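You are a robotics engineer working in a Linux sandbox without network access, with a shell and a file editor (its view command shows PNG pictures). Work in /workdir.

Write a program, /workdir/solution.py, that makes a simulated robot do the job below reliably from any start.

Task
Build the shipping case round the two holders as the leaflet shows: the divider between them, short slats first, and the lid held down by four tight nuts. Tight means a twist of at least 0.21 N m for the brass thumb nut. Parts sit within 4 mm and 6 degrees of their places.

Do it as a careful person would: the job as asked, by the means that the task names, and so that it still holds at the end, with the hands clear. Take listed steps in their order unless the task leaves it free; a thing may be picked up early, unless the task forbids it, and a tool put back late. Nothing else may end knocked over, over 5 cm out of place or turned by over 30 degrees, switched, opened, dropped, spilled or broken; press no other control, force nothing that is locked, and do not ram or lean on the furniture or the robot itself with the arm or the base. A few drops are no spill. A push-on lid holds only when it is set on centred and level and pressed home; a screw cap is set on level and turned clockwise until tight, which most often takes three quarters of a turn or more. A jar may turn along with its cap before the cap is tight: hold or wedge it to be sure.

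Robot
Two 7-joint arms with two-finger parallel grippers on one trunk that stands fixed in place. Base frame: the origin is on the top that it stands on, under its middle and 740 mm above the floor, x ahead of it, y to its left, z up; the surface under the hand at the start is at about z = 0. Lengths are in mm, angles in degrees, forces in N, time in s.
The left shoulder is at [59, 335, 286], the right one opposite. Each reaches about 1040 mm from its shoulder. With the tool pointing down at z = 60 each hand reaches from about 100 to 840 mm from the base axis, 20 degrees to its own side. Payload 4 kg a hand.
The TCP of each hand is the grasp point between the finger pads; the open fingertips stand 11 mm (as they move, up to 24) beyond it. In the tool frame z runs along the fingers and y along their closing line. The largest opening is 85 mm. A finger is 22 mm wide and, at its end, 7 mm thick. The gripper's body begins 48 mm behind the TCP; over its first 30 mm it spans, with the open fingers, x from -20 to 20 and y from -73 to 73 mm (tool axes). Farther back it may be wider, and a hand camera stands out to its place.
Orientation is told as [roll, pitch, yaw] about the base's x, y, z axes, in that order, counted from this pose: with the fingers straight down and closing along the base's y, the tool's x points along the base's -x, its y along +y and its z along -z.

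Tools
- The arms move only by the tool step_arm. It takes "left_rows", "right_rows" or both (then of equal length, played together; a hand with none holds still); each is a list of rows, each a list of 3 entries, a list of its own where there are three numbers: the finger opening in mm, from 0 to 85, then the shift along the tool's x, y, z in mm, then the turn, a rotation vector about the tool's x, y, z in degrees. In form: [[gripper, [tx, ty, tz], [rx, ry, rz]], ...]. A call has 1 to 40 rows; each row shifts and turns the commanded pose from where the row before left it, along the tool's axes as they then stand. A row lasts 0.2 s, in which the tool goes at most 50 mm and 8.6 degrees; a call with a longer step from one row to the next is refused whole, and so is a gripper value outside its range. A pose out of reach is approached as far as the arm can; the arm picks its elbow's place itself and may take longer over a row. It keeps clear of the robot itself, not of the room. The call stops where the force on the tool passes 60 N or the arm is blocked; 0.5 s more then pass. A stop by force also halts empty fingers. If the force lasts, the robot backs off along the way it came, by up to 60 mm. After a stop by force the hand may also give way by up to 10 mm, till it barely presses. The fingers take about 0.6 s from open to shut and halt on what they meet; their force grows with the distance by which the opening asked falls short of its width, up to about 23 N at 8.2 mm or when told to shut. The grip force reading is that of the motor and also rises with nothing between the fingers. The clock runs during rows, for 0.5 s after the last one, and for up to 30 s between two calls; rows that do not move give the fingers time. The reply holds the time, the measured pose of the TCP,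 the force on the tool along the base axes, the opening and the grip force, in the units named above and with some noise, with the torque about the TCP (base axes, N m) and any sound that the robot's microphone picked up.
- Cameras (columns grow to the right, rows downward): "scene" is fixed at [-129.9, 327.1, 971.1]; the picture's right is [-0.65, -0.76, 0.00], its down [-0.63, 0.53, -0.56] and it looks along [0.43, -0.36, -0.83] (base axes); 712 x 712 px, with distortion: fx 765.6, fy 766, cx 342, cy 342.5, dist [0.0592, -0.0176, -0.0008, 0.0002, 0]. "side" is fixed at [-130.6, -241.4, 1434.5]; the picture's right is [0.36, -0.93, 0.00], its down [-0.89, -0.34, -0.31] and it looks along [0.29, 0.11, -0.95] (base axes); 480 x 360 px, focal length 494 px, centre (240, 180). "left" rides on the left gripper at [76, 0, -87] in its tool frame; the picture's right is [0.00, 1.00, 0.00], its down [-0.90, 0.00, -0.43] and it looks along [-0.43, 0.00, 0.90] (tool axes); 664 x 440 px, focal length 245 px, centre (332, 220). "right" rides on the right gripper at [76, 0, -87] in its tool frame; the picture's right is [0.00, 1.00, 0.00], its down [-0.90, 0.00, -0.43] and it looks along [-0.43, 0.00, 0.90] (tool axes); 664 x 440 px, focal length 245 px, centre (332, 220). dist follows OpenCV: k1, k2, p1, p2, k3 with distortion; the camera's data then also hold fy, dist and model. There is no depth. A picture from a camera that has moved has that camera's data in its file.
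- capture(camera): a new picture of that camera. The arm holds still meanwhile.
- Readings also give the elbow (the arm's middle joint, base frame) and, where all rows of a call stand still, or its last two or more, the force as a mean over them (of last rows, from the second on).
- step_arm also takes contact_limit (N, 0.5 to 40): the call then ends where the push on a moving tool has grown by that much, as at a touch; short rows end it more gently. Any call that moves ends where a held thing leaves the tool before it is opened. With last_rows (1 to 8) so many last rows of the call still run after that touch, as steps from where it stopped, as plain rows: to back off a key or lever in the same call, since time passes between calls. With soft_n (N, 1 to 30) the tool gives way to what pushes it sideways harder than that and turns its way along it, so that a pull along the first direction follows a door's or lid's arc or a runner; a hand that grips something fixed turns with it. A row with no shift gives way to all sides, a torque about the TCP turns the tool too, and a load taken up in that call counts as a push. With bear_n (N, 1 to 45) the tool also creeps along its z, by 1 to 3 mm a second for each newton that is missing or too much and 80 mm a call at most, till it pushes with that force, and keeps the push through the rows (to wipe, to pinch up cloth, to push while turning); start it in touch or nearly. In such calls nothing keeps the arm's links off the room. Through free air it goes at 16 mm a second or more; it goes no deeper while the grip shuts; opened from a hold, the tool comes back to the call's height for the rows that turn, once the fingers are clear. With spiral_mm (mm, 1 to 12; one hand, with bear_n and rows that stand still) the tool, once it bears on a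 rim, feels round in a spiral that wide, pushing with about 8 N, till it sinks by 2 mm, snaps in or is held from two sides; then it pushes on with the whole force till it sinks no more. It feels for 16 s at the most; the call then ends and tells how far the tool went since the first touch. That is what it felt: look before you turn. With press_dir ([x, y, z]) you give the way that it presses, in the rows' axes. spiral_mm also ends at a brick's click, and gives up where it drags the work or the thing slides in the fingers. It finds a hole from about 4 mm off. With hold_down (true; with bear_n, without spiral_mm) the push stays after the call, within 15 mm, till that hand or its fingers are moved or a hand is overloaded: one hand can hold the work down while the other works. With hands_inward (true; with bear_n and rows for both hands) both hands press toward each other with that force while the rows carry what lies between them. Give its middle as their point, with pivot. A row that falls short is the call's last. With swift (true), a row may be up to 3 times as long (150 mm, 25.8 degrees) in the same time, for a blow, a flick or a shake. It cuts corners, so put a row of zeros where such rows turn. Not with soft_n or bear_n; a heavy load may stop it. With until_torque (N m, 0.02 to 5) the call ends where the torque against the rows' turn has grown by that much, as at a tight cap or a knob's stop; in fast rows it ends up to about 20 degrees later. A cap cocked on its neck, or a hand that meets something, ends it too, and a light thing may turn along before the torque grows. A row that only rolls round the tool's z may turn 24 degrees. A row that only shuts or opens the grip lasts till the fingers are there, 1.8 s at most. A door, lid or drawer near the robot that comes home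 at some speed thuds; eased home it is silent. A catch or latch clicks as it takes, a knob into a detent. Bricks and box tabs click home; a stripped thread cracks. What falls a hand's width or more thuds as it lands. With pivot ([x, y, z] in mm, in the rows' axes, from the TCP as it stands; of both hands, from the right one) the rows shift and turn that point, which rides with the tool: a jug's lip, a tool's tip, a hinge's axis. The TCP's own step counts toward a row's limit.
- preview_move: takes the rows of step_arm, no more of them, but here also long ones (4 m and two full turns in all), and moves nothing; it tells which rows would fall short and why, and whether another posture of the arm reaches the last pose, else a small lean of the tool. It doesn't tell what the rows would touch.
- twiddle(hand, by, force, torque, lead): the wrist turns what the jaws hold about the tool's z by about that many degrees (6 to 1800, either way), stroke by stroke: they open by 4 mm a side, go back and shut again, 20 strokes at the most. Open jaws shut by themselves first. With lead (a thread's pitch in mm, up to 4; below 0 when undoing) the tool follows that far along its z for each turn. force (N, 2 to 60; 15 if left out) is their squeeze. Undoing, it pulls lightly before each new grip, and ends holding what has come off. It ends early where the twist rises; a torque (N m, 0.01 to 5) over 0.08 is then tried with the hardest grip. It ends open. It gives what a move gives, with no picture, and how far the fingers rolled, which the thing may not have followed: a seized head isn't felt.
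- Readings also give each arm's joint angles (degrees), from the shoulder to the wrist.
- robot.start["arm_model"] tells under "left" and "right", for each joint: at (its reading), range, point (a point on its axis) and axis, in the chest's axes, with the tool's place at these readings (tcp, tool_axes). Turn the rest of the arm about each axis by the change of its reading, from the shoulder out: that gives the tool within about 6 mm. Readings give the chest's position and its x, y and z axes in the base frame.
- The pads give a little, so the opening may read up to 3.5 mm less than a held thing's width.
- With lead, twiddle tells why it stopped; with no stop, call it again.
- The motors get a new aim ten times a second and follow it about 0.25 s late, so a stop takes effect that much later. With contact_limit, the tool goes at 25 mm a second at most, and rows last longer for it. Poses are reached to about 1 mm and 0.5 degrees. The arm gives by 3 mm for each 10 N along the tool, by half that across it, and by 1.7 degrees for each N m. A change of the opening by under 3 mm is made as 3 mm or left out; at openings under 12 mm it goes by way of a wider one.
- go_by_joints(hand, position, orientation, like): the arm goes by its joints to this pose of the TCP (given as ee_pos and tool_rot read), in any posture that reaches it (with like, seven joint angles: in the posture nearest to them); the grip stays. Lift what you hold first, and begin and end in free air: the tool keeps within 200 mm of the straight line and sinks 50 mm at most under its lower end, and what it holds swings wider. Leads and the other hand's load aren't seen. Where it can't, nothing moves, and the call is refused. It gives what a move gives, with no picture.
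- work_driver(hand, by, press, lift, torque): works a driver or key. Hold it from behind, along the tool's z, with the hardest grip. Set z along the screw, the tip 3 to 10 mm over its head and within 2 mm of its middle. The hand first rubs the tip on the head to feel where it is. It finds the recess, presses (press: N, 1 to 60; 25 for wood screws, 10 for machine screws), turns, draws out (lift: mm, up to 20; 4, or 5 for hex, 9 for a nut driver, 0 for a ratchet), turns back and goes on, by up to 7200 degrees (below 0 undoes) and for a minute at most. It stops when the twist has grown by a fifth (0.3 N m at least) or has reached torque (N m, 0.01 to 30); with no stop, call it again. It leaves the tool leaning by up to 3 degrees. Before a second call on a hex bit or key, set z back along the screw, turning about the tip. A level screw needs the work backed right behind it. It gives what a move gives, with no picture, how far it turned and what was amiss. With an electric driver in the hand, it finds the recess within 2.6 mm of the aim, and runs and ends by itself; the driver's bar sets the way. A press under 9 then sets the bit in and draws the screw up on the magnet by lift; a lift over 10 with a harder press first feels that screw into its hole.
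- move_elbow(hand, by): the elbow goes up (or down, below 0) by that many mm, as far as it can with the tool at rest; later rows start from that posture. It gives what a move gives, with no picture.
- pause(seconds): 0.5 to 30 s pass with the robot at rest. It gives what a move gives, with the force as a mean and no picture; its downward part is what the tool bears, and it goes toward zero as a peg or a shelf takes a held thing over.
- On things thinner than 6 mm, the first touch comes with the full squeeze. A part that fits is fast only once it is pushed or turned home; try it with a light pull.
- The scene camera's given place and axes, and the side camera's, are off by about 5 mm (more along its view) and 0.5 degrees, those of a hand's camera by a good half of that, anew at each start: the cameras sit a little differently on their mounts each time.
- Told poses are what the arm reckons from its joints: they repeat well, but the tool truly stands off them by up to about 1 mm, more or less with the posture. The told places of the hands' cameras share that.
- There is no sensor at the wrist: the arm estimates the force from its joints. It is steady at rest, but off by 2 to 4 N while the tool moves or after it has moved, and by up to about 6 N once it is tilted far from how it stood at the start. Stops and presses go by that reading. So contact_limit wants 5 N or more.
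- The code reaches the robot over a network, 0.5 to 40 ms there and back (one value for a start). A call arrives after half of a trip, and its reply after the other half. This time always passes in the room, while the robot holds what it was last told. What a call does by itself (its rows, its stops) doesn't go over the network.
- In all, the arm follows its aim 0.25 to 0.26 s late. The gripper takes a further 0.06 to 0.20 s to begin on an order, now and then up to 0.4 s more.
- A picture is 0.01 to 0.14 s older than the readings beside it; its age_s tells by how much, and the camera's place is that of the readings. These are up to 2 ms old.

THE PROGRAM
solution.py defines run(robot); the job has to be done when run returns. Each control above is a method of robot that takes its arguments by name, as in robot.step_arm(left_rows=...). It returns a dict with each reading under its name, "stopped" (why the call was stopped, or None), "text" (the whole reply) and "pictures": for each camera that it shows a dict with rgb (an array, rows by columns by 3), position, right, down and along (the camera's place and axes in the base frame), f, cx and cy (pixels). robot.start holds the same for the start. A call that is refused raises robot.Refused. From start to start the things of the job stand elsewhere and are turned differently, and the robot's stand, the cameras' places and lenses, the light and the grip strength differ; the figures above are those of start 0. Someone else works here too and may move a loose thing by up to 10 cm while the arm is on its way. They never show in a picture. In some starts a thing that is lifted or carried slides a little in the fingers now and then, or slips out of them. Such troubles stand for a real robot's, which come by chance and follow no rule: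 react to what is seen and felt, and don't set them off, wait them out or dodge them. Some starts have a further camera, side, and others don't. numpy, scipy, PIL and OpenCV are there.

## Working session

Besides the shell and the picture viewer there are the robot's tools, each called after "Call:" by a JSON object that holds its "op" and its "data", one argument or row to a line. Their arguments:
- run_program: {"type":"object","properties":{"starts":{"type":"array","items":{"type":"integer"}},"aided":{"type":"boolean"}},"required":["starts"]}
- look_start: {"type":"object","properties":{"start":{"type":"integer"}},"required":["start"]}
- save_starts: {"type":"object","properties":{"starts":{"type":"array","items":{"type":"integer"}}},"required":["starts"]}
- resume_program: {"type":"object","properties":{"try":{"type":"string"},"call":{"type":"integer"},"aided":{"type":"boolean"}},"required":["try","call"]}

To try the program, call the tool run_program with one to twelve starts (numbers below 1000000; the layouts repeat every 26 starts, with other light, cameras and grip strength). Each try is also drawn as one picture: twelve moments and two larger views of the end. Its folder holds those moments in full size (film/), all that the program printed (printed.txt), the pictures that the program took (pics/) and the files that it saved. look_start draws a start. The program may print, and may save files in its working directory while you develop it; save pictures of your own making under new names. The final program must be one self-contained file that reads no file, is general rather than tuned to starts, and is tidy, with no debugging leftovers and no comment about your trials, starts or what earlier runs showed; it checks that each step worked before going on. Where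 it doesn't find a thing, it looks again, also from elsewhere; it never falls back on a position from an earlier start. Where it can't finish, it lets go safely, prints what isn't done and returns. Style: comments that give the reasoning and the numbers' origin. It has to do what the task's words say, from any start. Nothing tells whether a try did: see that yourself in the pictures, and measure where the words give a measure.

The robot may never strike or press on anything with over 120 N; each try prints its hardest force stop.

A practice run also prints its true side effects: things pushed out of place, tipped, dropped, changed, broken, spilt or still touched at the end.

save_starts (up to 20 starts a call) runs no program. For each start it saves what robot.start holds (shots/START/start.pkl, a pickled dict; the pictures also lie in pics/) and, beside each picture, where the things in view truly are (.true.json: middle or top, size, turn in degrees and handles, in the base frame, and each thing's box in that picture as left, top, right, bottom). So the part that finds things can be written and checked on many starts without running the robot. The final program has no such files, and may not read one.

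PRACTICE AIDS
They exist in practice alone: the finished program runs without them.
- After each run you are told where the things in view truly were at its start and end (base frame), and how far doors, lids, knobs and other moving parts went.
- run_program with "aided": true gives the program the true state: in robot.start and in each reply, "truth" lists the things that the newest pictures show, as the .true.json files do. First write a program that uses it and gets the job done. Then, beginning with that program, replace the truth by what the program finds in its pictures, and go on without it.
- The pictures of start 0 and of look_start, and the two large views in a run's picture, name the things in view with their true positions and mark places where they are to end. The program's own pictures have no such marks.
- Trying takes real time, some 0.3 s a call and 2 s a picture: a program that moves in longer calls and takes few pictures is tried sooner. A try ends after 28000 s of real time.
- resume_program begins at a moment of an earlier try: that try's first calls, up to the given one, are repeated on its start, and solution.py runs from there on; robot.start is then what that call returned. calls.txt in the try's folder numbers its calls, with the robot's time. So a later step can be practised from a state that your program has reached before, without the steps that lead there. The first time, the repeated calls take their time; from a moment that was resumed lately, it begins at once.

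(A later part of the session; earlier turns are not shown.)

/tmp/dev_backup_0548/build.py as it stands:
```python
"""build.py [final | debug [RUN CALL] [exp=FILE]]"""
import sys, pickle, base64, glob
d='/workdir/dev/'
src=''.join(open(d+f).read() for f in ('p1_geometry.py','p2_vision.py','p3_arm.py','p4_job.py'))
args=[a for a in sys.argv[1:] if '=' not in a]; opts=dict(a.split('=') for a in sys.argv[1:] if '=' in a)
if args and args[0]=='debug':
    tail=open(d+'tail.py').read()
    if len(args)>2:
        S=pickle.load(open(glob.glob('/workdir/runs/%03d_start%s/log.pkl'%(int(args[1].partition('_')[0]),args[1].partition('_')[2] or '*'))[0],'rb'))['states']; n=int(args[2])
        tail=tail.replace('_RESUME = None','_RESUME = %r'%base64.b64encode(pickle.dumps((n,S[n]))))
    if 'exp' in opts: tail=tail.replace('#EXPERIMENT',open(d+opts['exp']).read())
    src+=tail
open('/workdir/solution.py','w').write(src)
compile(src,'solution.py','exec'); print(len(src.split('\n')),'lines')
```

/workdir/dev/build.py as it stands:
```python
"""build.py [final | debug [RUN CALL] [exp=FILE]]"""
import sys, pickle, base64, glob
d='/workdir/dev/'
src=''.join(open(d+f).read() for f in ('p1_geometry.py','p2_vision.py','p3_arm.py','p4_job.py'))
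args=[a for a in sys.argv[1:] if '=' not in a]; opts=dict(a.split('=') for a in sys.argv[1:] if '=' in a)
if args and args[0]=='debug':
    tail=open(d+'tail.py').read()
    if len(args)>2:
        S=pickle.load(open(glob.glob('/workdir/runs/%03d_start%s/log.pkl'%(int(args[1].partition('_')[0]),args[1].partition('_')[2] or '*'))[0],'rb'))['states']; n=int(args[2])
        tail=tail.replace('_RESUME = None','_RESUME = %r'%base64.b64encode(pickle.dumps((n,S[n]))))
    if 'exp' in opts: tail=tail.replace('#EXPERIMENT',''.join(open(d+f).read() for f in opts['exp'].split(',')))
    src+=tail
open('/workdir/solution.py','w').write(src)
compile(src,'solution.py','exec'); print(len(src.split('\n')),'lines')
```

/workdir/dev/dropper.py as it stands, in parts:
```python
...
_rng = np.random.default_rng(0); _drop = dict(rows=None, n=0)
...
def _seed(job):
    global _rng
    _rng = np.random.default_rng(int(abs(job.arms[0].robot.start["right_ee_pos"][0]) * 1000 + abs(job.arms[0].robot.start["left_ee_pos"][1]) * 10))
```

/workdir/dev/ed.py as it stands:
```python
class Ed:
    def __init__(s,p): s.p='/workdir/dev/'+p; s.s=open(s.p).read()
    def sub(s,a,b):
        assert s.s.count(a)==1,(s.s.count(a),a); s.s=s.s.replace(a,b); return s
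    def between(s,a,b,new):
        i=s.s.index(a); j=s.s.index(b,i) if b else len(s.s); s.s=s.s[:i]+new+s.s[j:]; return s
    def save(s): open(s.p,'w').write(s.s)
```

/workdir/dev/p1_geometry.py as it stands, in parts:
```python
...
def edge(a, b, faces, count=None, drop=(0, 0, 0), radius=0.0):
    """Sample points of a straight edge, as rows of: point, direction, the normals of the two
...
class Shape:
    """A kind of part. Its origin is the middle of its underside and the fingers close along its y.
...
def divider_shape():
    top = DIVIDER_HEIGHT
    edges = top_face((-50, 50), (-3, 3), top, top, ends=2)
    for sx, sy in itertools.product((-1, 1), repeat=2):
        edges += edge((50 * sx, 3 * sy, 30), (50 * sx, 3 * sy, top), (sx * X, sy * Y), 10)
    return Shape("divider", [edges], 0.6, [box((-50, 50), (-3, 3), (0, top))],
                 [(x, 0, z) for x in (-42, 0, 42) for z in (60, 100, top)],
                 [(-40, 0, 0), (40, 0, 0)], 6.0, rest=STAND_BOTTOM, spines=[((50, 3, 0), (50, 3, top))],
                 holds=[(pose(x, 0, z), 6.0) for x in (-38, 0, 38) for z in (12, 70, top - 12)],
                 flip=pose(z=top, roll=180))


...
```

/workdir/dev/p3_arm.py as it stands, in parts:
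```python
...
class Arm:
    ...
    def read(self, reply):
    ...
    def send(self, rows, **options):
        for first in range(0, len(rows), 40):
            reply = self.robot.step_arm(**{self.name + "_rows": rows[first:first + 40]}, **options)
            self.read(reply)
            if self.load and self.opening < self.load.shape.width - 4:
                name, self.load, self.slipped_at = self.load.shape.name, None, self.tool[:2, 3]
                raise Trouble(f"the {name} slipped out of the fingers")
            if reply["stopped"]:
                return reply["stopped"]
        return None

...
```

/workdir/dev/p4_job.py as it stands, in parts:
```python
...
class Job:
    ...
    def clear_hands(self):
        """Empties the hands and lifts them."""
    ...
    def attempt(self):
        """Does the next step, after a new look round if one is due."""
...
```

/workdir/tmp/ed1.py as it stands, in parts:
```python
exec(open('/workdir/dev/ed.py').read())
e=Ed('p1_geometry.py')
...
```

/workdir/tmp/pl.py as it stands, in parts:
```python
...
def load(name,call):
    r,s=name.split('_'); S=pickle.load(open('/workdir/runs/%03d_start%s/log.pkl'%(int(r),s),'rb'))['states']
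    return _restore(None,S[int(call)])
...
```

```bash
cd /workdir && cat > tmp/ed3.py <<'E'
exec(open('/workdir/dev/ed.py').read())
e=Ed('p1_geometry.py')
e.sub('''    for sx, sy in itertools.product((-1, 1), repeat=2):
        edges += edge((50 * sx, 3 * sy, 30), (50 * sx, 3 * sy, top), (sx * X, sy * Y), 10)
    return Shape("divider", [edges], 0.6,''','''    for sx, sy in itertools.product((-1, 1), repeat=2):
        edges += edge((50 * sx, 3 * sy, 0), (50 * sx, 3 * sy, top), (sx * X, sy * Y), 12)
        edges += edge((50 * sx, 3 * sy, 0), (0, 3 * sy, 0), (-Z, sy * Y / 11), 5)       # it shows only if it lies
    return Shape("divider", [edges], 0.65,''')
e.save()
E
python3 tmp/ed3.py
cat > dev/e10.py <<'E'
def DROP(shape, n): return int(_rng.choice([2, 3, 4, 5, 7, 8, 9, 10, 12, 14])) if n == 1 else None
def experiment(job):
    _seed(job)
    while len(job.steps) == 24 and job.setbacks < 4: job.attempt()
    job.clear_hands()
E
python3 dev/build.py debug exp=dropper.py,e10.py
```

```text
2053 lines
```

Call:
{"op": "run_program", "data": {
  "starts": [8,9,10,11,12,13,14,15]
}}

```text
start 8: the program ran to its end; ended at 212 s after 123 calls; force stops 0; side effects: none; picture: runs/040_start8/film.png
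truly, at the start (base frame, mm): case floor middle [405.0, -10.0, 99.0], turned -90.0 degrees; short slat middle [190.0, -185.0, 14.0], turned 3.0 degrees; short slat middle [225.0, -235.0, 14.0], turned 4.0 degrees; long slat middle [273.0, 164.0, 14.0], turned 12.0 degrees; long slat middle [310.0, 226.0, 14.0], turned 0.0 degrees; short slat middle [230.0, -301.0, 14.0], turned 5.0 degrees; short slat middle [262.0, -345.0, 14.0], turned 0.0 degrees; long slat middle [298.0, 274.0, 14.0], turned -4.0 degrees; long slat middle [282.0, 320.0, 14.0], turned 1.0 degrees; short slat middle [180.0, -391.0, 14.0], turned -7.0 degrees; short slat middle [280.0, -484.0, 14.0], turned 10.0 degrees; long slat middle [276.0, 380.0, 14.0], turned 1.0 degrees; long slat middle [293.0, 468.0, 14.0], turned -6.0 degrees; waxed holder middle [416.0, -251.0, 79.0], turned -86.0 degrees; waxed holder middle [550.0, -377.0, 79.0], turned -116.0 degrees; card divider middle [468.0, 263.0, 76.0], turned -94.0 degrees
truly, at the end (base frame, mm): case floor middle [405.0, -10.0, 99.0], turned -90.0 degrees; short slat middle [190.0, -185.0, 14.0], turned 3.0 degrees; short slat middle [225.0, -235.0, 14.0], turned 4.0 degrees; long slat middle [273.0, 164.0, 14.0], turned 12.0 degrees; long slat middle [310.0, 226.0, 14.0], turned 0.0 degrees; short slat middle [230.0, -301.0, 14.0], turned 5.0 degrees; short slat middle [262.0, -345.0, 14.0], turned 0.0 degrees; long slat middle [298.0, 274.0, 14.0], turned -4.0 degrees; long slat middle [282.0, 320.0, 14.0], turned 1.0 degrees; short slat middle [180.0, -391.0, 14.0], turned -7.0 degrees; short slat middle [280.0, -484.0, 14.0], turned 10.0 degrees; long slat middle [276.0, 380.0, 14.0], turned 1.0 degrees; long slat middle [293.0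, 468.0, 14.0], turned -6.0 degrees; waxed holder middle [416.0, -251.0, 79.0], turned -86.0 degrees; waxed holder middle [550.0, -377.0, 79.0], turned -116.0 degrees; card divider middle [408.0, -10.0, 82.0], turned 180.0 degrees
Looking again: the divider slipped out of the fingers.
end: real 207 s, robot 211 s, 123 calls, 23 steps left

start 9: the program ran to its end; ended at 402 s after 202 calls; force stops 0; side effects: none; picture: runs/040_start9/film.png
truly, at the start (base frame, mm): case floor middle [405.0, 90.0, 99.0], turned -90.0 degrees; short slat middle [198.0, -64.0, 14.0], turned -7.0 degrees; short slat middle [269.0, -144.0, 14.0], turned -4.0 degrees; long slat middle [306.0, 276.0, 14.0], turned -3.0 degrees; long slat middle [257.0, 326.0, 14.0], turned 0.0 degrees; short slat middle [214.0, -187.0, 14.0], turned -3.0 degrees; short slat middle [190.0, -240.0, 14.0], turned 1.0 degrees; long slat middle [269.0, 379.0, 14.0], turned -2.0 degrees; long slat middle [288.0, 427.0, 14.0], turned -3.0 degrees; short slat middle [278.0, -291.0, 14.0], turned -4.0 degrees; short slat middle [227.0, -344.0, 14.0], turned -6.0 degrees; long slat middle [253.0, 481.0, 14.0], turned -3.0 degrees; long slat middle [255.0, 555.0, 14.0], turned -6.0 degrees; waxed holder middle [427.0, -139.0, 79.0], turned -95.0 degrees; waxed holder middle [495.0, -250.0, 79.0], turned -95.0 degrees; card divider middle [537.0, 339.0, 76.0], turned -60.0 degrees
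truly, at the end (base frame, mm): case floor middle [410.0, 94.0, 99.0], turned -91.0 degrees; short slat middle [198.0, -65.0, 14.0], turned -6.0 degrees; short slat middle [269.0, -144.0, 14.0], turned -4.0 degrees; long slat middle [306.0, 276.0, 14.0], turned -3.0 degrees; long slat middle [257.0, 326.0, 14.0], turned 0.0 degrees; short slat middle [214.0, -187.0, 14.0], turned -3.0 degrees; short slat middle [190.0, -240.0, 14.0], turned 1.0 degrees; long slat middle [269.0, 379.0, 14.0], turned -2.0 degrees; long slat middle [288.0, 427.0, 14.0], turned -3.0 degrees; short slat middle [278.0, -291.0, 14.0], turned -4.0 degrees; short slat middle [227.0, -344.0, 14.0], turned -6.0 degrees; long slat middle [253.0, 481.0, 14.0], turned -3.0 degrees; long slat middle [255.0, 555.0, 14.0], turned -6.0 degrees; waxed holder middle [425.0, -140.0, 79.0], turned -91.0 degrees; waxed holder middle [495.0, -250.0, 79.0], turned -95.0 degrees; card divider middle [256.0, 8.0, 21.0], turned -131.0 degrees
Looking again: the divider slipped out of the fingers.
Looking again: no divider can be had.
Looking again: the fingers met something on the way to the divider.
Looking again: the divider isn't where it was.
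end: real 365 s, robot 402 s, 202 calls, 24 steps left

start 10: the program ran to its end; ended at 228 s after 138 calls; force stops 0; side effects: none; picture: runs/040_start10/film.png
truly, at the start (base frame, mm): case floor middle [405.0, -110.0, 99.0], turned -90.0 degrees; short slat middle [292.0, -272.0, 14.0], turned 0.0 degrees; short slat middle [256.0, -346.0, 14.0], turned 1.0 degrees; long slat middle [223.0, 65.0, 14.0], turned 1.0 degrees; long slat middle [257.0, 126.0, 14.0], turned 5.0 degrees; short slat middle [226.0, -394.0, 14.0], turned -3.0 degrees; short slat middle [210.0, -438.0, 14.0], turned 2.0 degrees; long slat middle [300.0, 173.0, 14.0], turned 0.0 degrees; long slat middle [262.0, 217.0, 14.0], turned 1.0 degrees; short slat middle [241.0, -497.0, 14.0], turned -4.0 degrees; short slat middle [221.0, -563.0, 14.0], turned -8.0 degrees; long slat middle [290.0, 270.0, 14.0], turned -6.0 degrees; long slat middle [249.0, 351.0, 14.0], turned -10.0 degrees; waxed holder middle [404.0, -351.0, 79.0], turned -103.0 degrees; waxed holder middle [434.0, -460.0, 79.0], turned -93.0 degrees; card divider middle [433.0, 94.0, 76.0], turned -75.0 degrees
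truly, at the end (base frame, mm): case floor middle [405.0, -110.0, 99.0], turned -90.0 degrees; short slat middle [292.0, -272.0, 14.0], turned 0.0 degrees; short slat middle [256.0, -346.0, 14.0], turned 1.0 degrees; long slat middle [235.0, 70.0, 14.0], turned 2.0 degrees; long slat middle [257.0, 126.0, 14.0], turned 5.0 degrees; short slat middle [226.0, -394.0, 14.0], turned -3.0 degrees; short slat middle [210.0, -438.0, 14.0], turned 2.0 degrees; long slat middle [300.0, 173.0, 14.0], turned 0.0 degrees; long slat middle [262.0, 217.0, 14.0], turned 1.0 degrees; short slat middle [241.0, -497.0, 14.0], turned -4.0 degrees; short slat middle [221.0, -563.0, 14.0], turned -8.0 degrees; long slat middle [290.0, 270.0, 14.0], turned -6.0 degrees; long slat middle [249.0, 351.0, 14.0], turned -10.0 degrees; waxed holder middle [404.0, -351.0, 79.0], turned -103.0 degrees; waxed holder middle [434.0, -460.0, 79.0], turned -93.0 degrees; card divider middle [406.0, -109.0, 82.0], turned -180.0 degrees
Looking again: the divider slipped out of the fingers.
end: real 244 s, robot 226 s, 138 calls, 23 steps left

start 11: the program ran to its end; ended at 225 s after 138 calls; force stops 0; side effects: none; picture: runs/040_start11/film.png
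truly, at the start (base frame, mm): case floor middle [399.0, -103.0, 99.0], turned -91.0 degrees; short slat middle [212.0, -302.0, 14.0], turned 3.0 degrees; short slat middle [251.0, -352.0, 14.0], turned 4.0 degrees; long slat middle [284.0, 85.0, 14.0], turned 2.0 degrees; long slat middle [295.0, 130.0, 14.0], turned 2.0 degrees; short slat middle [252.0, -393.0, 14.0], turned 0.0 degrees; short slat middle [264.0, -455.0, 14.0], turned 2.0 degrees; long slat middle [272.0, 177.0, 14.0], turned 4.0 degrees; long slat middle [302.0, 227.0, 14.0], turned -2.0 degrees; short slat middle [268.0, -500.0, 14.0], turned -5.0 degrees; short slat middle [299.0, -542.0, 14.0], turned 0.0 degrees; long slat middle [275.0, 277.0, 14.0], turned 4.0 degrees; long slat middle [286.0, 349.0, 14.0], turned -12.0 degrees; waxed holder middle [407.0, -333.0, 79.0], turned -51.0 degrees; waxed holder middle [477.0, -472.0, 79.0], turned -94.0 degrees; card divider middle [449.0, 134.0, 76.0], turned -91.0 degrees
truly, at the end (base frame, mm): case floor middle [399.0, -103.0, 99.0], turned -91.0 degrees; short slat middle [212.0, -302.0, 14.0], turned 3.0 degrees; short slat middle [251.0, -352.0, 14.0], turned 4.0 degrees; long slat middle [261.0, 78.0, 14.0], turned -1.0 degrees; long slat middle [299.0, 135.0, 14.0], turned 3.0 degrees; short slat middle [252.0, -393.0, 14.0], turned 0.0 degrees; short slat middle [264.0, -455.0, 14.0], turned 2.0 degrees; long slat middle [272.0, 177.0, 14.0], turned 4.0 degrees; long slat middle [302.0, 227.0, 14.0], turned -2.0 degrees; short slat middle [268.0, -500.0, 14.0], turned -5.0 degrees; short slat middle [299.0, -542.0, 14.0], turned 0.0 degrees; long slat middle [275.0, 277.0, 14.0], turned 4.0 degrees; long slat middle [286.0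, 349.0, 14.0], turned -12.0 degrees; waxed holder middle [407.0, -333.0, 79.0], turned -51.0 degrees; waxed holder middle [477.0, -472.0, 79.0], turned -94.0 degrees; card divider middle [398.0, -102.0, 82.0], turned 179.0 degrees
Looking again: the divider slipped out of the fingers.
end: real 227 s, robot 224 s, 138 calls, 23 steps left

start 12: the program ran to its end; ended at 278 s after 164 calls; force stops 0; side effects: none; picture: runs/040_start12/film.png
truly, at the start (base frame, mm): case floor middle [401.0, 7.0, 99.0], turned -91.0 degrees; short slat middle [185.0, -190.0, 14.0], turned 9.0 degrees; short slat middle [229.0, -254.0, 14.0], turned 1.0 degrees; long slat middle [252.0, 177.0, 14.0], turned 4.0 degrees; long slat middle [300.0, 224.0, 14.0], turned 0.0 degrees; short slat middle [229.0, -295.0, 14.0], turned 5.0 degrees; short slat middle [236.0, -350.0, 14.0], turned -6.0 degrees; long slat middle [276.0, 275.0, 14.0], turned -1.0 degrees; long slat middle [298.0, 325.0, 14.0], turned -2.0 degrees; short slat middle [252.0, -391.0, 14.0], turned 0.0 degrees; short slat middle [281.0, -433.0, 14.0], turned 0.0 degrees; long slat middle [300.0, 371.0, 14.0], turned 0.0 degrees; long slat middle [399.0, 478.0, 14.0], turned 13.0 degrees; waxed holder middle [417.0, -217.0, 79.0], turned -107.0 degrees; waxed holder middle [407.0, -340.0, 79.0], turned -102.0 degrees; card divider middle [473.0, 238.0, 76.0], turned -91.0 degrees
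truly, at the end (base frame, mm): case floor middle [401.0, 7.0, 99.0], turned -91.0 degrees; short slat middle [185.0, -190.0, 14.0], turned 9.0 degrees; short slat middle [229.0, -254.0, 14.0], turned 1.0 degrees; long slat middle [252.0, 177.0, 14.0], turned 4.0 degrees; long slat middle [300.0, 224.0, 14.0], turned 0.0 degrees; short slat middle [229.0, -295.0, 14.0], turned 5.0 degrees; short slat middle [236.0, -350.0, 14.0], turned -6.0 degrees; long slat middle [276.0, 275.0, 14.0], turned -1.0 degrees; long slat middle [298.0, 325.0, 14.0], turned -2.0 degrees; short slat middle [252.0, -391.0, 14.0], turned 0.0 degrees; short slat middle [281.0, -433.0, 14.0], turned 0.0 degrees; long slat middle [300.0, 371.0, 14.0], turned 0.0 degrees; long slat middle [399.0, 478.0, 14.0], turned 13.0 degrees; waxed holder middle [417.0, -217.0, 79.0], turned -107.0 degrees; waxed holder middle [407.0, -340.0, 79.0], turned -102.0 degrees; card divider middle [524.0, 172.0, 61.0], turned -109.0 degrees
Looking again: the divider slipped out of the fingers.
Looking again: no divider can be had.
Looking again: no divider can be had.
Looking again: no divider can be had.
end: real 285 s, robot 277 s, 164 calls, 24 steps left

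start 13: the program ran to its end; ended at 355 s after 188 calls; force stops 0; side effects: none; picture: runs/040_start13/film.png
truly, at the start (base frame, mm): case floor middle [405.0, -60.0, 99.0], turned -90.0 degrees; short slat middle [211.0, -230.0, 14.0], turned -15.0 degrees; short slat middle [248.0, -298.0, 14.0], turned -5.0 degrees; long slat middle [267.0, 118.0, 14.0], turned -2.0 degrees; long slat middle [286.0, 176.0, 14.0], turned 6.0 degrees; short slat middle [232.0, -343.0, 14.0], turned -2.0 degrees; short slat middle [199.0, -400.0, 14.0], turned 3.0 degrees; long slat middle [300.0, 223.0, 14.0], turned 0.0 degrees; long slat middle [297.0, 271.0, 14.0], turned -2.0 degrees; short slat middle [237.0, -449.0, 14.0], turned 1.0 degrees; short slat middle [237.0, -525.0, 14.0], turned 18.0 degrees; long slat middle [291.0, 332.0, 14.0], turned 0.0 degrees; long slat middle [270.0, 389.0, 14.0], turned -4.0 degrees; waxed holder middle [415.0, -250.0, 79.0], turned -74.0 degrees; waxed holder middle [498.0, -388.0, 79.0], turned -76.0 degrees; card divider middle [457.0, 127.0, 76.0], turned -79.0 degrees
truly, at the end (base frame, mm): case floor middle [405.0, -60.0, 99.0], turned -90.0 degrees; short slat middle [211.0, -230.0, 14.0], turned -15.0 degrees; short slat middle [248.0, -298.0, 14.0], turned -5.0 degrees; long slat middle [267.0, 118.0, 14.0], turned -2.0 degrees; long slat middle [286.0, 176.0, 14.0], turned 6.0 degrees; short slat middle [232.0, -343.0, 14.0], turned -2.0 degrees; short slat middle [199.0, -400.0, 14.0], turned 3.0 degrees; long slat middle [300.0, 223.0, 14.0], turned 0.0 degrees; long slat middle [297.0, 271.0, 14.0], turned -2.0 degrees; short slat middle [237.0, -449.0, 14.0], turned 1.0 degrees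; short slat middle [237.0, -525.0, 14.0], turned 18.0 degrees; long slat middle [291.0, 332.0, 14.0], turned 0.0 degrees; long slat middle [270.0, 389.0, 14.0], turned -4.0 degrees; waxed holder middle [415.0, -250.0, 79.0], turned -74.0 degrees; waxed holder middle [498.0, -388.0, 79.0], turned -76.0 degrees; card divider middle [328.0, -63.0, 24.0], turned -8.0 degrees
Looking again: the divider slipped out of the fingers.
Looking again: the fingers met something on the way to the divider.
Looking again: the fingers met something on the way to the divider.
Looking again: the fingers met something on the way to the divider.
end: real 333 s, robot 355 s, 188 calls, 24 steps left

start 14: the program ran to its end; ended at 305 s after 166 calls; force stops 0; side effects: none; picture: runs/040_start14/film.png
truly, at the start (base frame, mm): case floor middle [395.0, 85.0, 99.0], turned -90.0 degrees; short slat middle [252.0, -98.0, 14.0], turned -10.0 degrees; short slat middle [252.0, -144.0, 14.0], turned 0.0 degrees; long slat middle [300.0, 275.0, 14.0], turned 0.0 degrees; long slat middle [275.0, 326.0, 14.0], turned -6.0 degrees; short slat middle [312.0, -190.0, 14.0], turned 3.0 degrees; short slat middle [255.0, -246.0, 14.0], turned 7.0 degrees; long slat middle [300.0, 373.0, 14.0], turned 0.0 degrees; long slat middle [300.0, 422.0, 14.0], turned 0.0 degrees; short slat middle [213.0, -301.0, 14.0], turned 3.0 degrees; short slat middle [309.0, -398.0, 14.0], turned 26.0 degrees; long slat middle [213.0, 474.0, 14.0], turned 2.0 degrees; long slat middle [224.0, 548.0, 14.0], turned 13.0 degrees; waxed holder middle [417.0, -100.0, 79.0], turned -96.0 degrees; waxed holder middle [484.0, -247.0, 79.0], turned -85.0 degrees; card divider middle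 [460.0, 359.0, 76.0], turned -78.0 degrees
truly, at the end (base frame, mm): case floor middle [395.0, 85.0, 99.0], turned -90.0 degrees; short slat middle [252.0, -98.0, 14.0], turned -10.0 degrees; short slat middle [252.0, -144.0, 14.0], turned 0.0 degrees; long slat middle [300.0, 275.0, 14.0], turned 0.0 degrees; long slat middle [275.0, 326.0, 14.0], turned -6.0 degrees; short slat middle [312.0, -190.0, 14.0], turned 3.0 degrees; short slat middle [255.0, -246.0, 14.0], turned 7.0 degrees; long slat middle [300.0, 373.0, 14.0], turned 0.0 degrees; long slat middle [300.0, 422.0, 14.0], turned 0.0 degrees; short slat middle [213.0, -301.0, 14.0], turned 3.0 degrees; short slat middle [309.0, -398.0, 14.0], turned 26.0 degrees; long slat middle [213.0, 474.0, 14.0], turned 2.0 degrees; long slat middle [224.0, 548.0, 14.0], turned 13.0 degrees; waxed holder middle [417.0, -100.0, 79.0], turned -96.0 degrees; waxed holder middle [484.0, -247.0, 79.0], turned -85.0 degrees; card divider middle [528.0, 187.0, 73.0], turned -109.0 degrees
Looking again: the divider slipped out of the fingers.
Looking again: no divider can be had.
Looking again: no divider can be had.
Looking again: no divider can be had.
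end: real 312 s, robot 304 s, 166 calls, 24 steps left

start 15: the program ran to its end; ended at 344 s after 187 calls; force stops 0; side effects: none; picture: runs/040_start15/film.png
truly, at the start (base frame, mm): case floor middle [405.0, -110.0, 99.0], turned -90.0 degrees; short slat middle [248.0, -299.0, 14.0], turned 7.0 degrees; short slat middle [254.0, -348.0, 14.0], turned 1.0 degrees; long slat middle [286.0, 72.0, 14.0], turned -7.0 degrees; long slat middle [264.0, 125.0, 14.0], turned 2.0 degrees; short slat middle [227.0, -387.0, 14.0], turned 3.0 degrees; short slat middle [294.0, -447.0, 14.0], turned 6.0 degrees; long slat middle [224.0, 185.0, 14.0], turned -1.0 degrees; long slat middle [275.0, 231.0, 14.0], turned 0.0 degrees; short slat middle [257.0, -498.0, 14.0], turned 6.0 degrees; short slat middle [252.0, -577.0, 14.0], turned 6.0 degrees; long slat middle [302.0, 278.0, 14.0], turned -4.0 degrees; long slat middle [278.0, 338.0, 14.0], turned 2.0 degrees; waxed holder middle [422.0, -321.0, 79.0], turned -11.0 degrees; waxed holder middle [532.0, -449.0, 79.0], turned -80.0 degrees; card divider middle [508.0, 164.0, 76.0], turned -101.0 degrees
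truly, at the end (base frame, mm): case floor middle [405.0, -108.0, 99.0], turned -89.0 degrees; short slat middle [248.0, -299.0, 14.0], turned 7.0 degrees; short slat middle [254.0, -348.0, 14.0], turned 1.0 degrees; long slat middle [285.0, 73.0, 14.0], turned -7.0 degrees; long slat middle [264.0, 125.0, 14.0], turned 2.0 degrees; short slat middle [227.0, -387.0, 14.0], turned 3.0 degrees; short slat middle [294.0, -447.0, 14.0], turned 6.0 degrees; long slat middle [224.0, 185.0, 14.0], turned -1.0 degrees; long slat middle [275.0, 231.0, 14.0], turned 0.0 degrees; short slat middle [257.0, -498.0, 14.0], turned 6.0 degrees; short slat middle [252.0, -577.0, 14.0], turned 6.0 degrees; long slat middle [302.0, 278.0, 14.0], turned -4.0 degrees; long slat middle [278.0, 338.0, 14.0], turned 2.0 degrees; waxed holder middle [422.0, -321.0, 79.0], turned -11.0 degrees; waxed holder middle [532.0, -449.0, 79.0], turned -80.0 degrees; card divider middle [453.0, 46.0, 35.0], turned 134.0 degrees
Looking again: the divider slipped out of the fingers.
Looking again: the fingers met something on the way to the divider.
Looking again: the fingers met something on the way to the divider.
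Looking again: the fingers met something on the way to the divider.
end: real 351 s, robot 344 s, 187 calls, 24 steps left
```

```bash
cd /workdir && for s in 9 12 13 14 15; do echo "--- $s"; grep -E "~~ dropping|astray div|detect divider.*s0|plan |TROUBLE|force on the tool" runs/040_start$s/log.txt | sed -E 's/ M \[[^]]*\]//; s/step_arm //; s/MEET.*\) /MEET /; s/ q .*stopped//; s/\(left hand.*//' | cut -c1-200 | tail -n +3; done; python3 - <<'E'
import pickle
for s in (9,12,13,14,15):
    v=pickle.load(open(f'/workdir/runs/040_start{s}/log.pkl','rb'))['views']; print(s,[x['id'] for x in v][15:34])
E
```

```text
--- 9
~~ dropping near (390.5 61.9 369.0 | 0.2 -0.1 180.0)
!! TROUBLE the divider slipped out of the fingers
   astray divider 14.2s (189.7 -4.1 10.4 | -88.0 -0.0 -89.3)s0.87
!! TROUBLE no divider can be had
   astray divider 3.1s (189.4 -3.8 10.5 | -87.9 -0.1 -89.6)s0.81
   plan 0.5s cost 19.4 right divider ASTRAY (189.4 -3.8 10.5 | -87.9 -0.1 -89.6) tool (330.5 -38.8 32.7 | -32.9 -0.1 -89.6) w20 o26  PRY 
#137 t265.7 r2.0 right {'right_rows': 12, 'contact_limit': 8} [333.0, -40.3, 30.3] [-34.7, 2.7, -89.8] F [1.0, -1.3, 2.4] w 25.7 g0 in row 12 (right hand): the force on the tool changed by as much as 
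!! TROUBLE the fingers met something on the way to the divider
   astray divider 3.1s (189.4 -3.6 9.0 | 89.0 -7.9 90.7)s0.86
   plan 1.1s cost 8.2 left divider ASTRAY (189.4 -3.6 9.0 | 89.0 -7.9 90.7) tool (316.5 52.5 33.4 | -38.1 -1.0 0.6) w15 o21 MEET PRY 
!! TROUBLE the divider isn't where it was
#200 t399.1 r3.2 left {'left_rows': 40, 'contact_limit': 8} [317.6, 64.0, 197.8] [-81.5, -0.6, 0.7] F [1.5, 1.2, 1.7] w 6.0 g38 in row 18 
--- 12
~~ dropping near (488.8 186.2 357.7 | -0.1 -0.1 68.8)
!! TROUBLE the divider slipped out of the fingers
   astray divider 13.9s (489.4 184.1 2.3 | -32.1 0.1 -108.8)s0.74
!! TROUBLE no divider can be had
   astray divider 2.9s (489.2 183.9 1.9 | -32.1 -0.0 -108.6)s0.74
!! TROUBLE no divider can be had
   astray divider 3.0s (489.2 184.0 2.1 | -32.1 0.1 -108.6)s0.80
!! TROUBLE no divider can be had
--- 13
~~ dropping near (401.3 2.4 364.8 | 0.1 -0.1 152.3)
!! TROUBLE the divider slipped out of the fingers
   astray divider 16.5s (318.2 -132.3 22.8 | -89.7 -24.6 -8.2)s0.78
   plan 17.9s cost 5.0 right divider ASTRAY (318.2 -132.3 22.8 | -89.7 -24.6 -8.2) tool (375.0 -69.9 55.7 | -33.4 0.3 -98.1) w15 o35 MEET PRY 
#98 t169.4 r1.5 right {'right_rows': 10, 'contact_limit': 8} [381.9, -70.2, 67.6] [-33.3, -0.3, -98.2] F [-2.2, 0.3, 0.2] w 34.4 g0 in row 9 (right hand): the force on the tool changed by as much as w
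!! TROUBLE the fingers met something on the way to the divider
   astray divider 2.8s (337.9 6.6 22.2 | -89.7 24.6 172.1)s0.81
   astray divider 2.9s (318.1 -132.7 22.6 | 89.8 24.6 171.9)s0.76
   plan 5.9s cost 5.3 right divider ASTRAY (318.1 -132.7 22.6 | 89.8 24.6 171.9) tool (372.1 -89.9 55.3 | -33.4 0.2 -98.0) w15 o28 MEET PRY 
#144 t262.6 r1.4 right {'right_rows': 10, 'contact_limit': 8} [380.6, -90.7, 67.3] [-33.2, 0.3, -98.3] F [-1.5, -1.1, -0.8] w 27.9 g0 in row 9 (right hand): the force on the tool changed by as much as
!! TROUBLE the fingers met something on the way to the divider
   astray divider 2.8s (337.8 6.3 23.3 | -89.9 24.7 172.0)s0.81
   astray divider 6.3s (318.3 -132.0 23.1 | -89.6 -24.6 -8.1)s0.78
   plan 6.5s cost 5.6 right divider ASTRAY (318.3 -132.0 23.1 | -89.6 -24.6 -8.1) tool (369.4 -68.6 56.7 | -21.4 0.3 -97.9) w20 o40 MEET PRY 
#187 t353.3 r1.4 right {'right_rows': 10, 'contact_limit': 8} [373.4, -69.5, 66.0] [-21.6, -0.2, -97.8] F [-0.9, -1.1, 1.5] w 39.7 g0 in row 9 (right hand): the force on the tool changed by as much as
!! TROUBLE the fingers met something on the way to the divider
--- 14
~~ dropping near (480.4 242.7 360.1 | 0.0 0.2 129.0)
!! TROUBLE the divider slipped out of the fingers
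   astray divider 19.5s (497.5 220.6 21.2 | 35.3 -22.4 70.6)s0.78
!! TROUBLE no divider can be had
   astray divider 3.8s
   astray divider 2.9s
!! TROUBLE no divider can be had
   astray divider 4.0s
   astray divider 3.9s (497.3 220.4 21.1 | 35.3 -22.6 70.9)s0.85
!! TROUBLE no divider can be had
--- 15
~~ dropping near (510.3 98.9 358.7 | 0.0 -0.1 59.8)
!! TROUBLE the divider slipped out of the fingers
   astray divider 15.8s (405.4 -6.4 34.0 | 89.9 39.1 134.2)s0.77
   plan 12.6s cost 5.7 right divider ASTRAY (405.4 -6.4 34.0 | 89.9 39.1 134.2) tool (492.4 33.2 76.7 | -6.9 0.0 -135.8) w20 o33 MEET PRY 
#98 t168.2 r1.0 right {'right_rows': 10, 'contact_limit': 8} [495.3, 29.4, 115.4] [-6.5, -0.6, -136.0] F [1.6, -0.4, 3.1] w 33.2 g0 in row 4 (right hand): the force on the tool changed by as much as w
!! TROUBLE the fingers met something on the way to the divider
   astray divider 2.8s
   astray divider 5.5s (405.5 -6.5 33.3 | 89.7 38.5 134.1)s0.81
   plan 11.9s cost 6.4 right divider ASTRAY (405.5 -6.5 33.3 | 89.7 38.5 134.1) tool (436.8 -21.7 75.7 | -7.5 0.2 -135.7) w20 o26 MEET PRY 
#144 t261.6 r1.3 right {'right_rows': 9, 'contact_limit': 8} [437.6, -24.9, 96.7] [-6.6, 0.4, -135.8] F [0.6, -1.1, 2.1] w 25.6 g0 in row 7 (right hand): the force on the tool changed by as much as wa
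!! TROUBLE the fingers met something on the way to the divider
   astray divider 4.4s
   astray divider 2.9s (405.6 -6.6 33.2 | 89.8 38.4 134.2)s0.84
   plan 6.0s cost 6.5 left divider ASTRAY (405.6 -6.6 33.2 | 89.8 38.4 134.2) tool (492.8 32.7 75.7 | 7.6 -0.2 44.3) w20 o28 MEET PRY 
#186 t342.6 r1.5 left {'left_rows': 10, 'contact_limit': 8} [493.2, 31.4, 85.6] [7.4, 0.3, 44.2] F [1.4, 2.5, 2.0] w 27.6 g0 in row 10 
!! TROUBLE the fingers met something on the way to the divider
9 [54, 60, 63, 66, 69, 72, 75, 78, 81, 84, 87, 90, 93, 96, 99, 102, 105, 108, 111]
12 [54, 60, 63, 66, 69, 72, 75, 78, 81, 84, 87, 90, 93, 96, 99, 102, 105, 108, 111]
13 [51, 57, 60, 63, 66, 69, 72, 75, 78, 81, 84, 87, 90, 94, 97, 102, 105, 108, 111]
14 [53, 59, 62, 65, 68, 71, 74, 77, 80, 83, 86, 89, 92, 95, 98, 101, 104, 107, 110]
15 [51, 57, 60, 63, 66, 69, 72, 75, 78, 81, 84, 87, 90, 94, 97, 102, 105, 108, 111]
```

```bash
cd /workdir && ls && wc -l dev/p*.py && ls runs | tail -20 && awk 'length>120 {print FILENAME": "FNR}' dev/p*.py
```

```text
dev
dev_bak20
dev_bak25
dev_bak28
dev_bak36
dev_bak37
dev_bak38
pics
runs
shots
solution.py
start0
tmp
   382 dev/p1_geometry.py
   418 dev/p2_vision.py
   226 dev/p3_arm.py
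   839 dev/p4_job.py
  1865 total
038_start132
038_start133
038_start134
038_start135
039_start0
039_start1
039_start2
039_start3
039_start4
039_start5
039_start6
039_start7
040_start10
040_start11
040_start12
040_start13
040_start14
040_start15
040_start8
040_start9
dev/p3_arm.py: 172
dev/p4_job.py: 459
```

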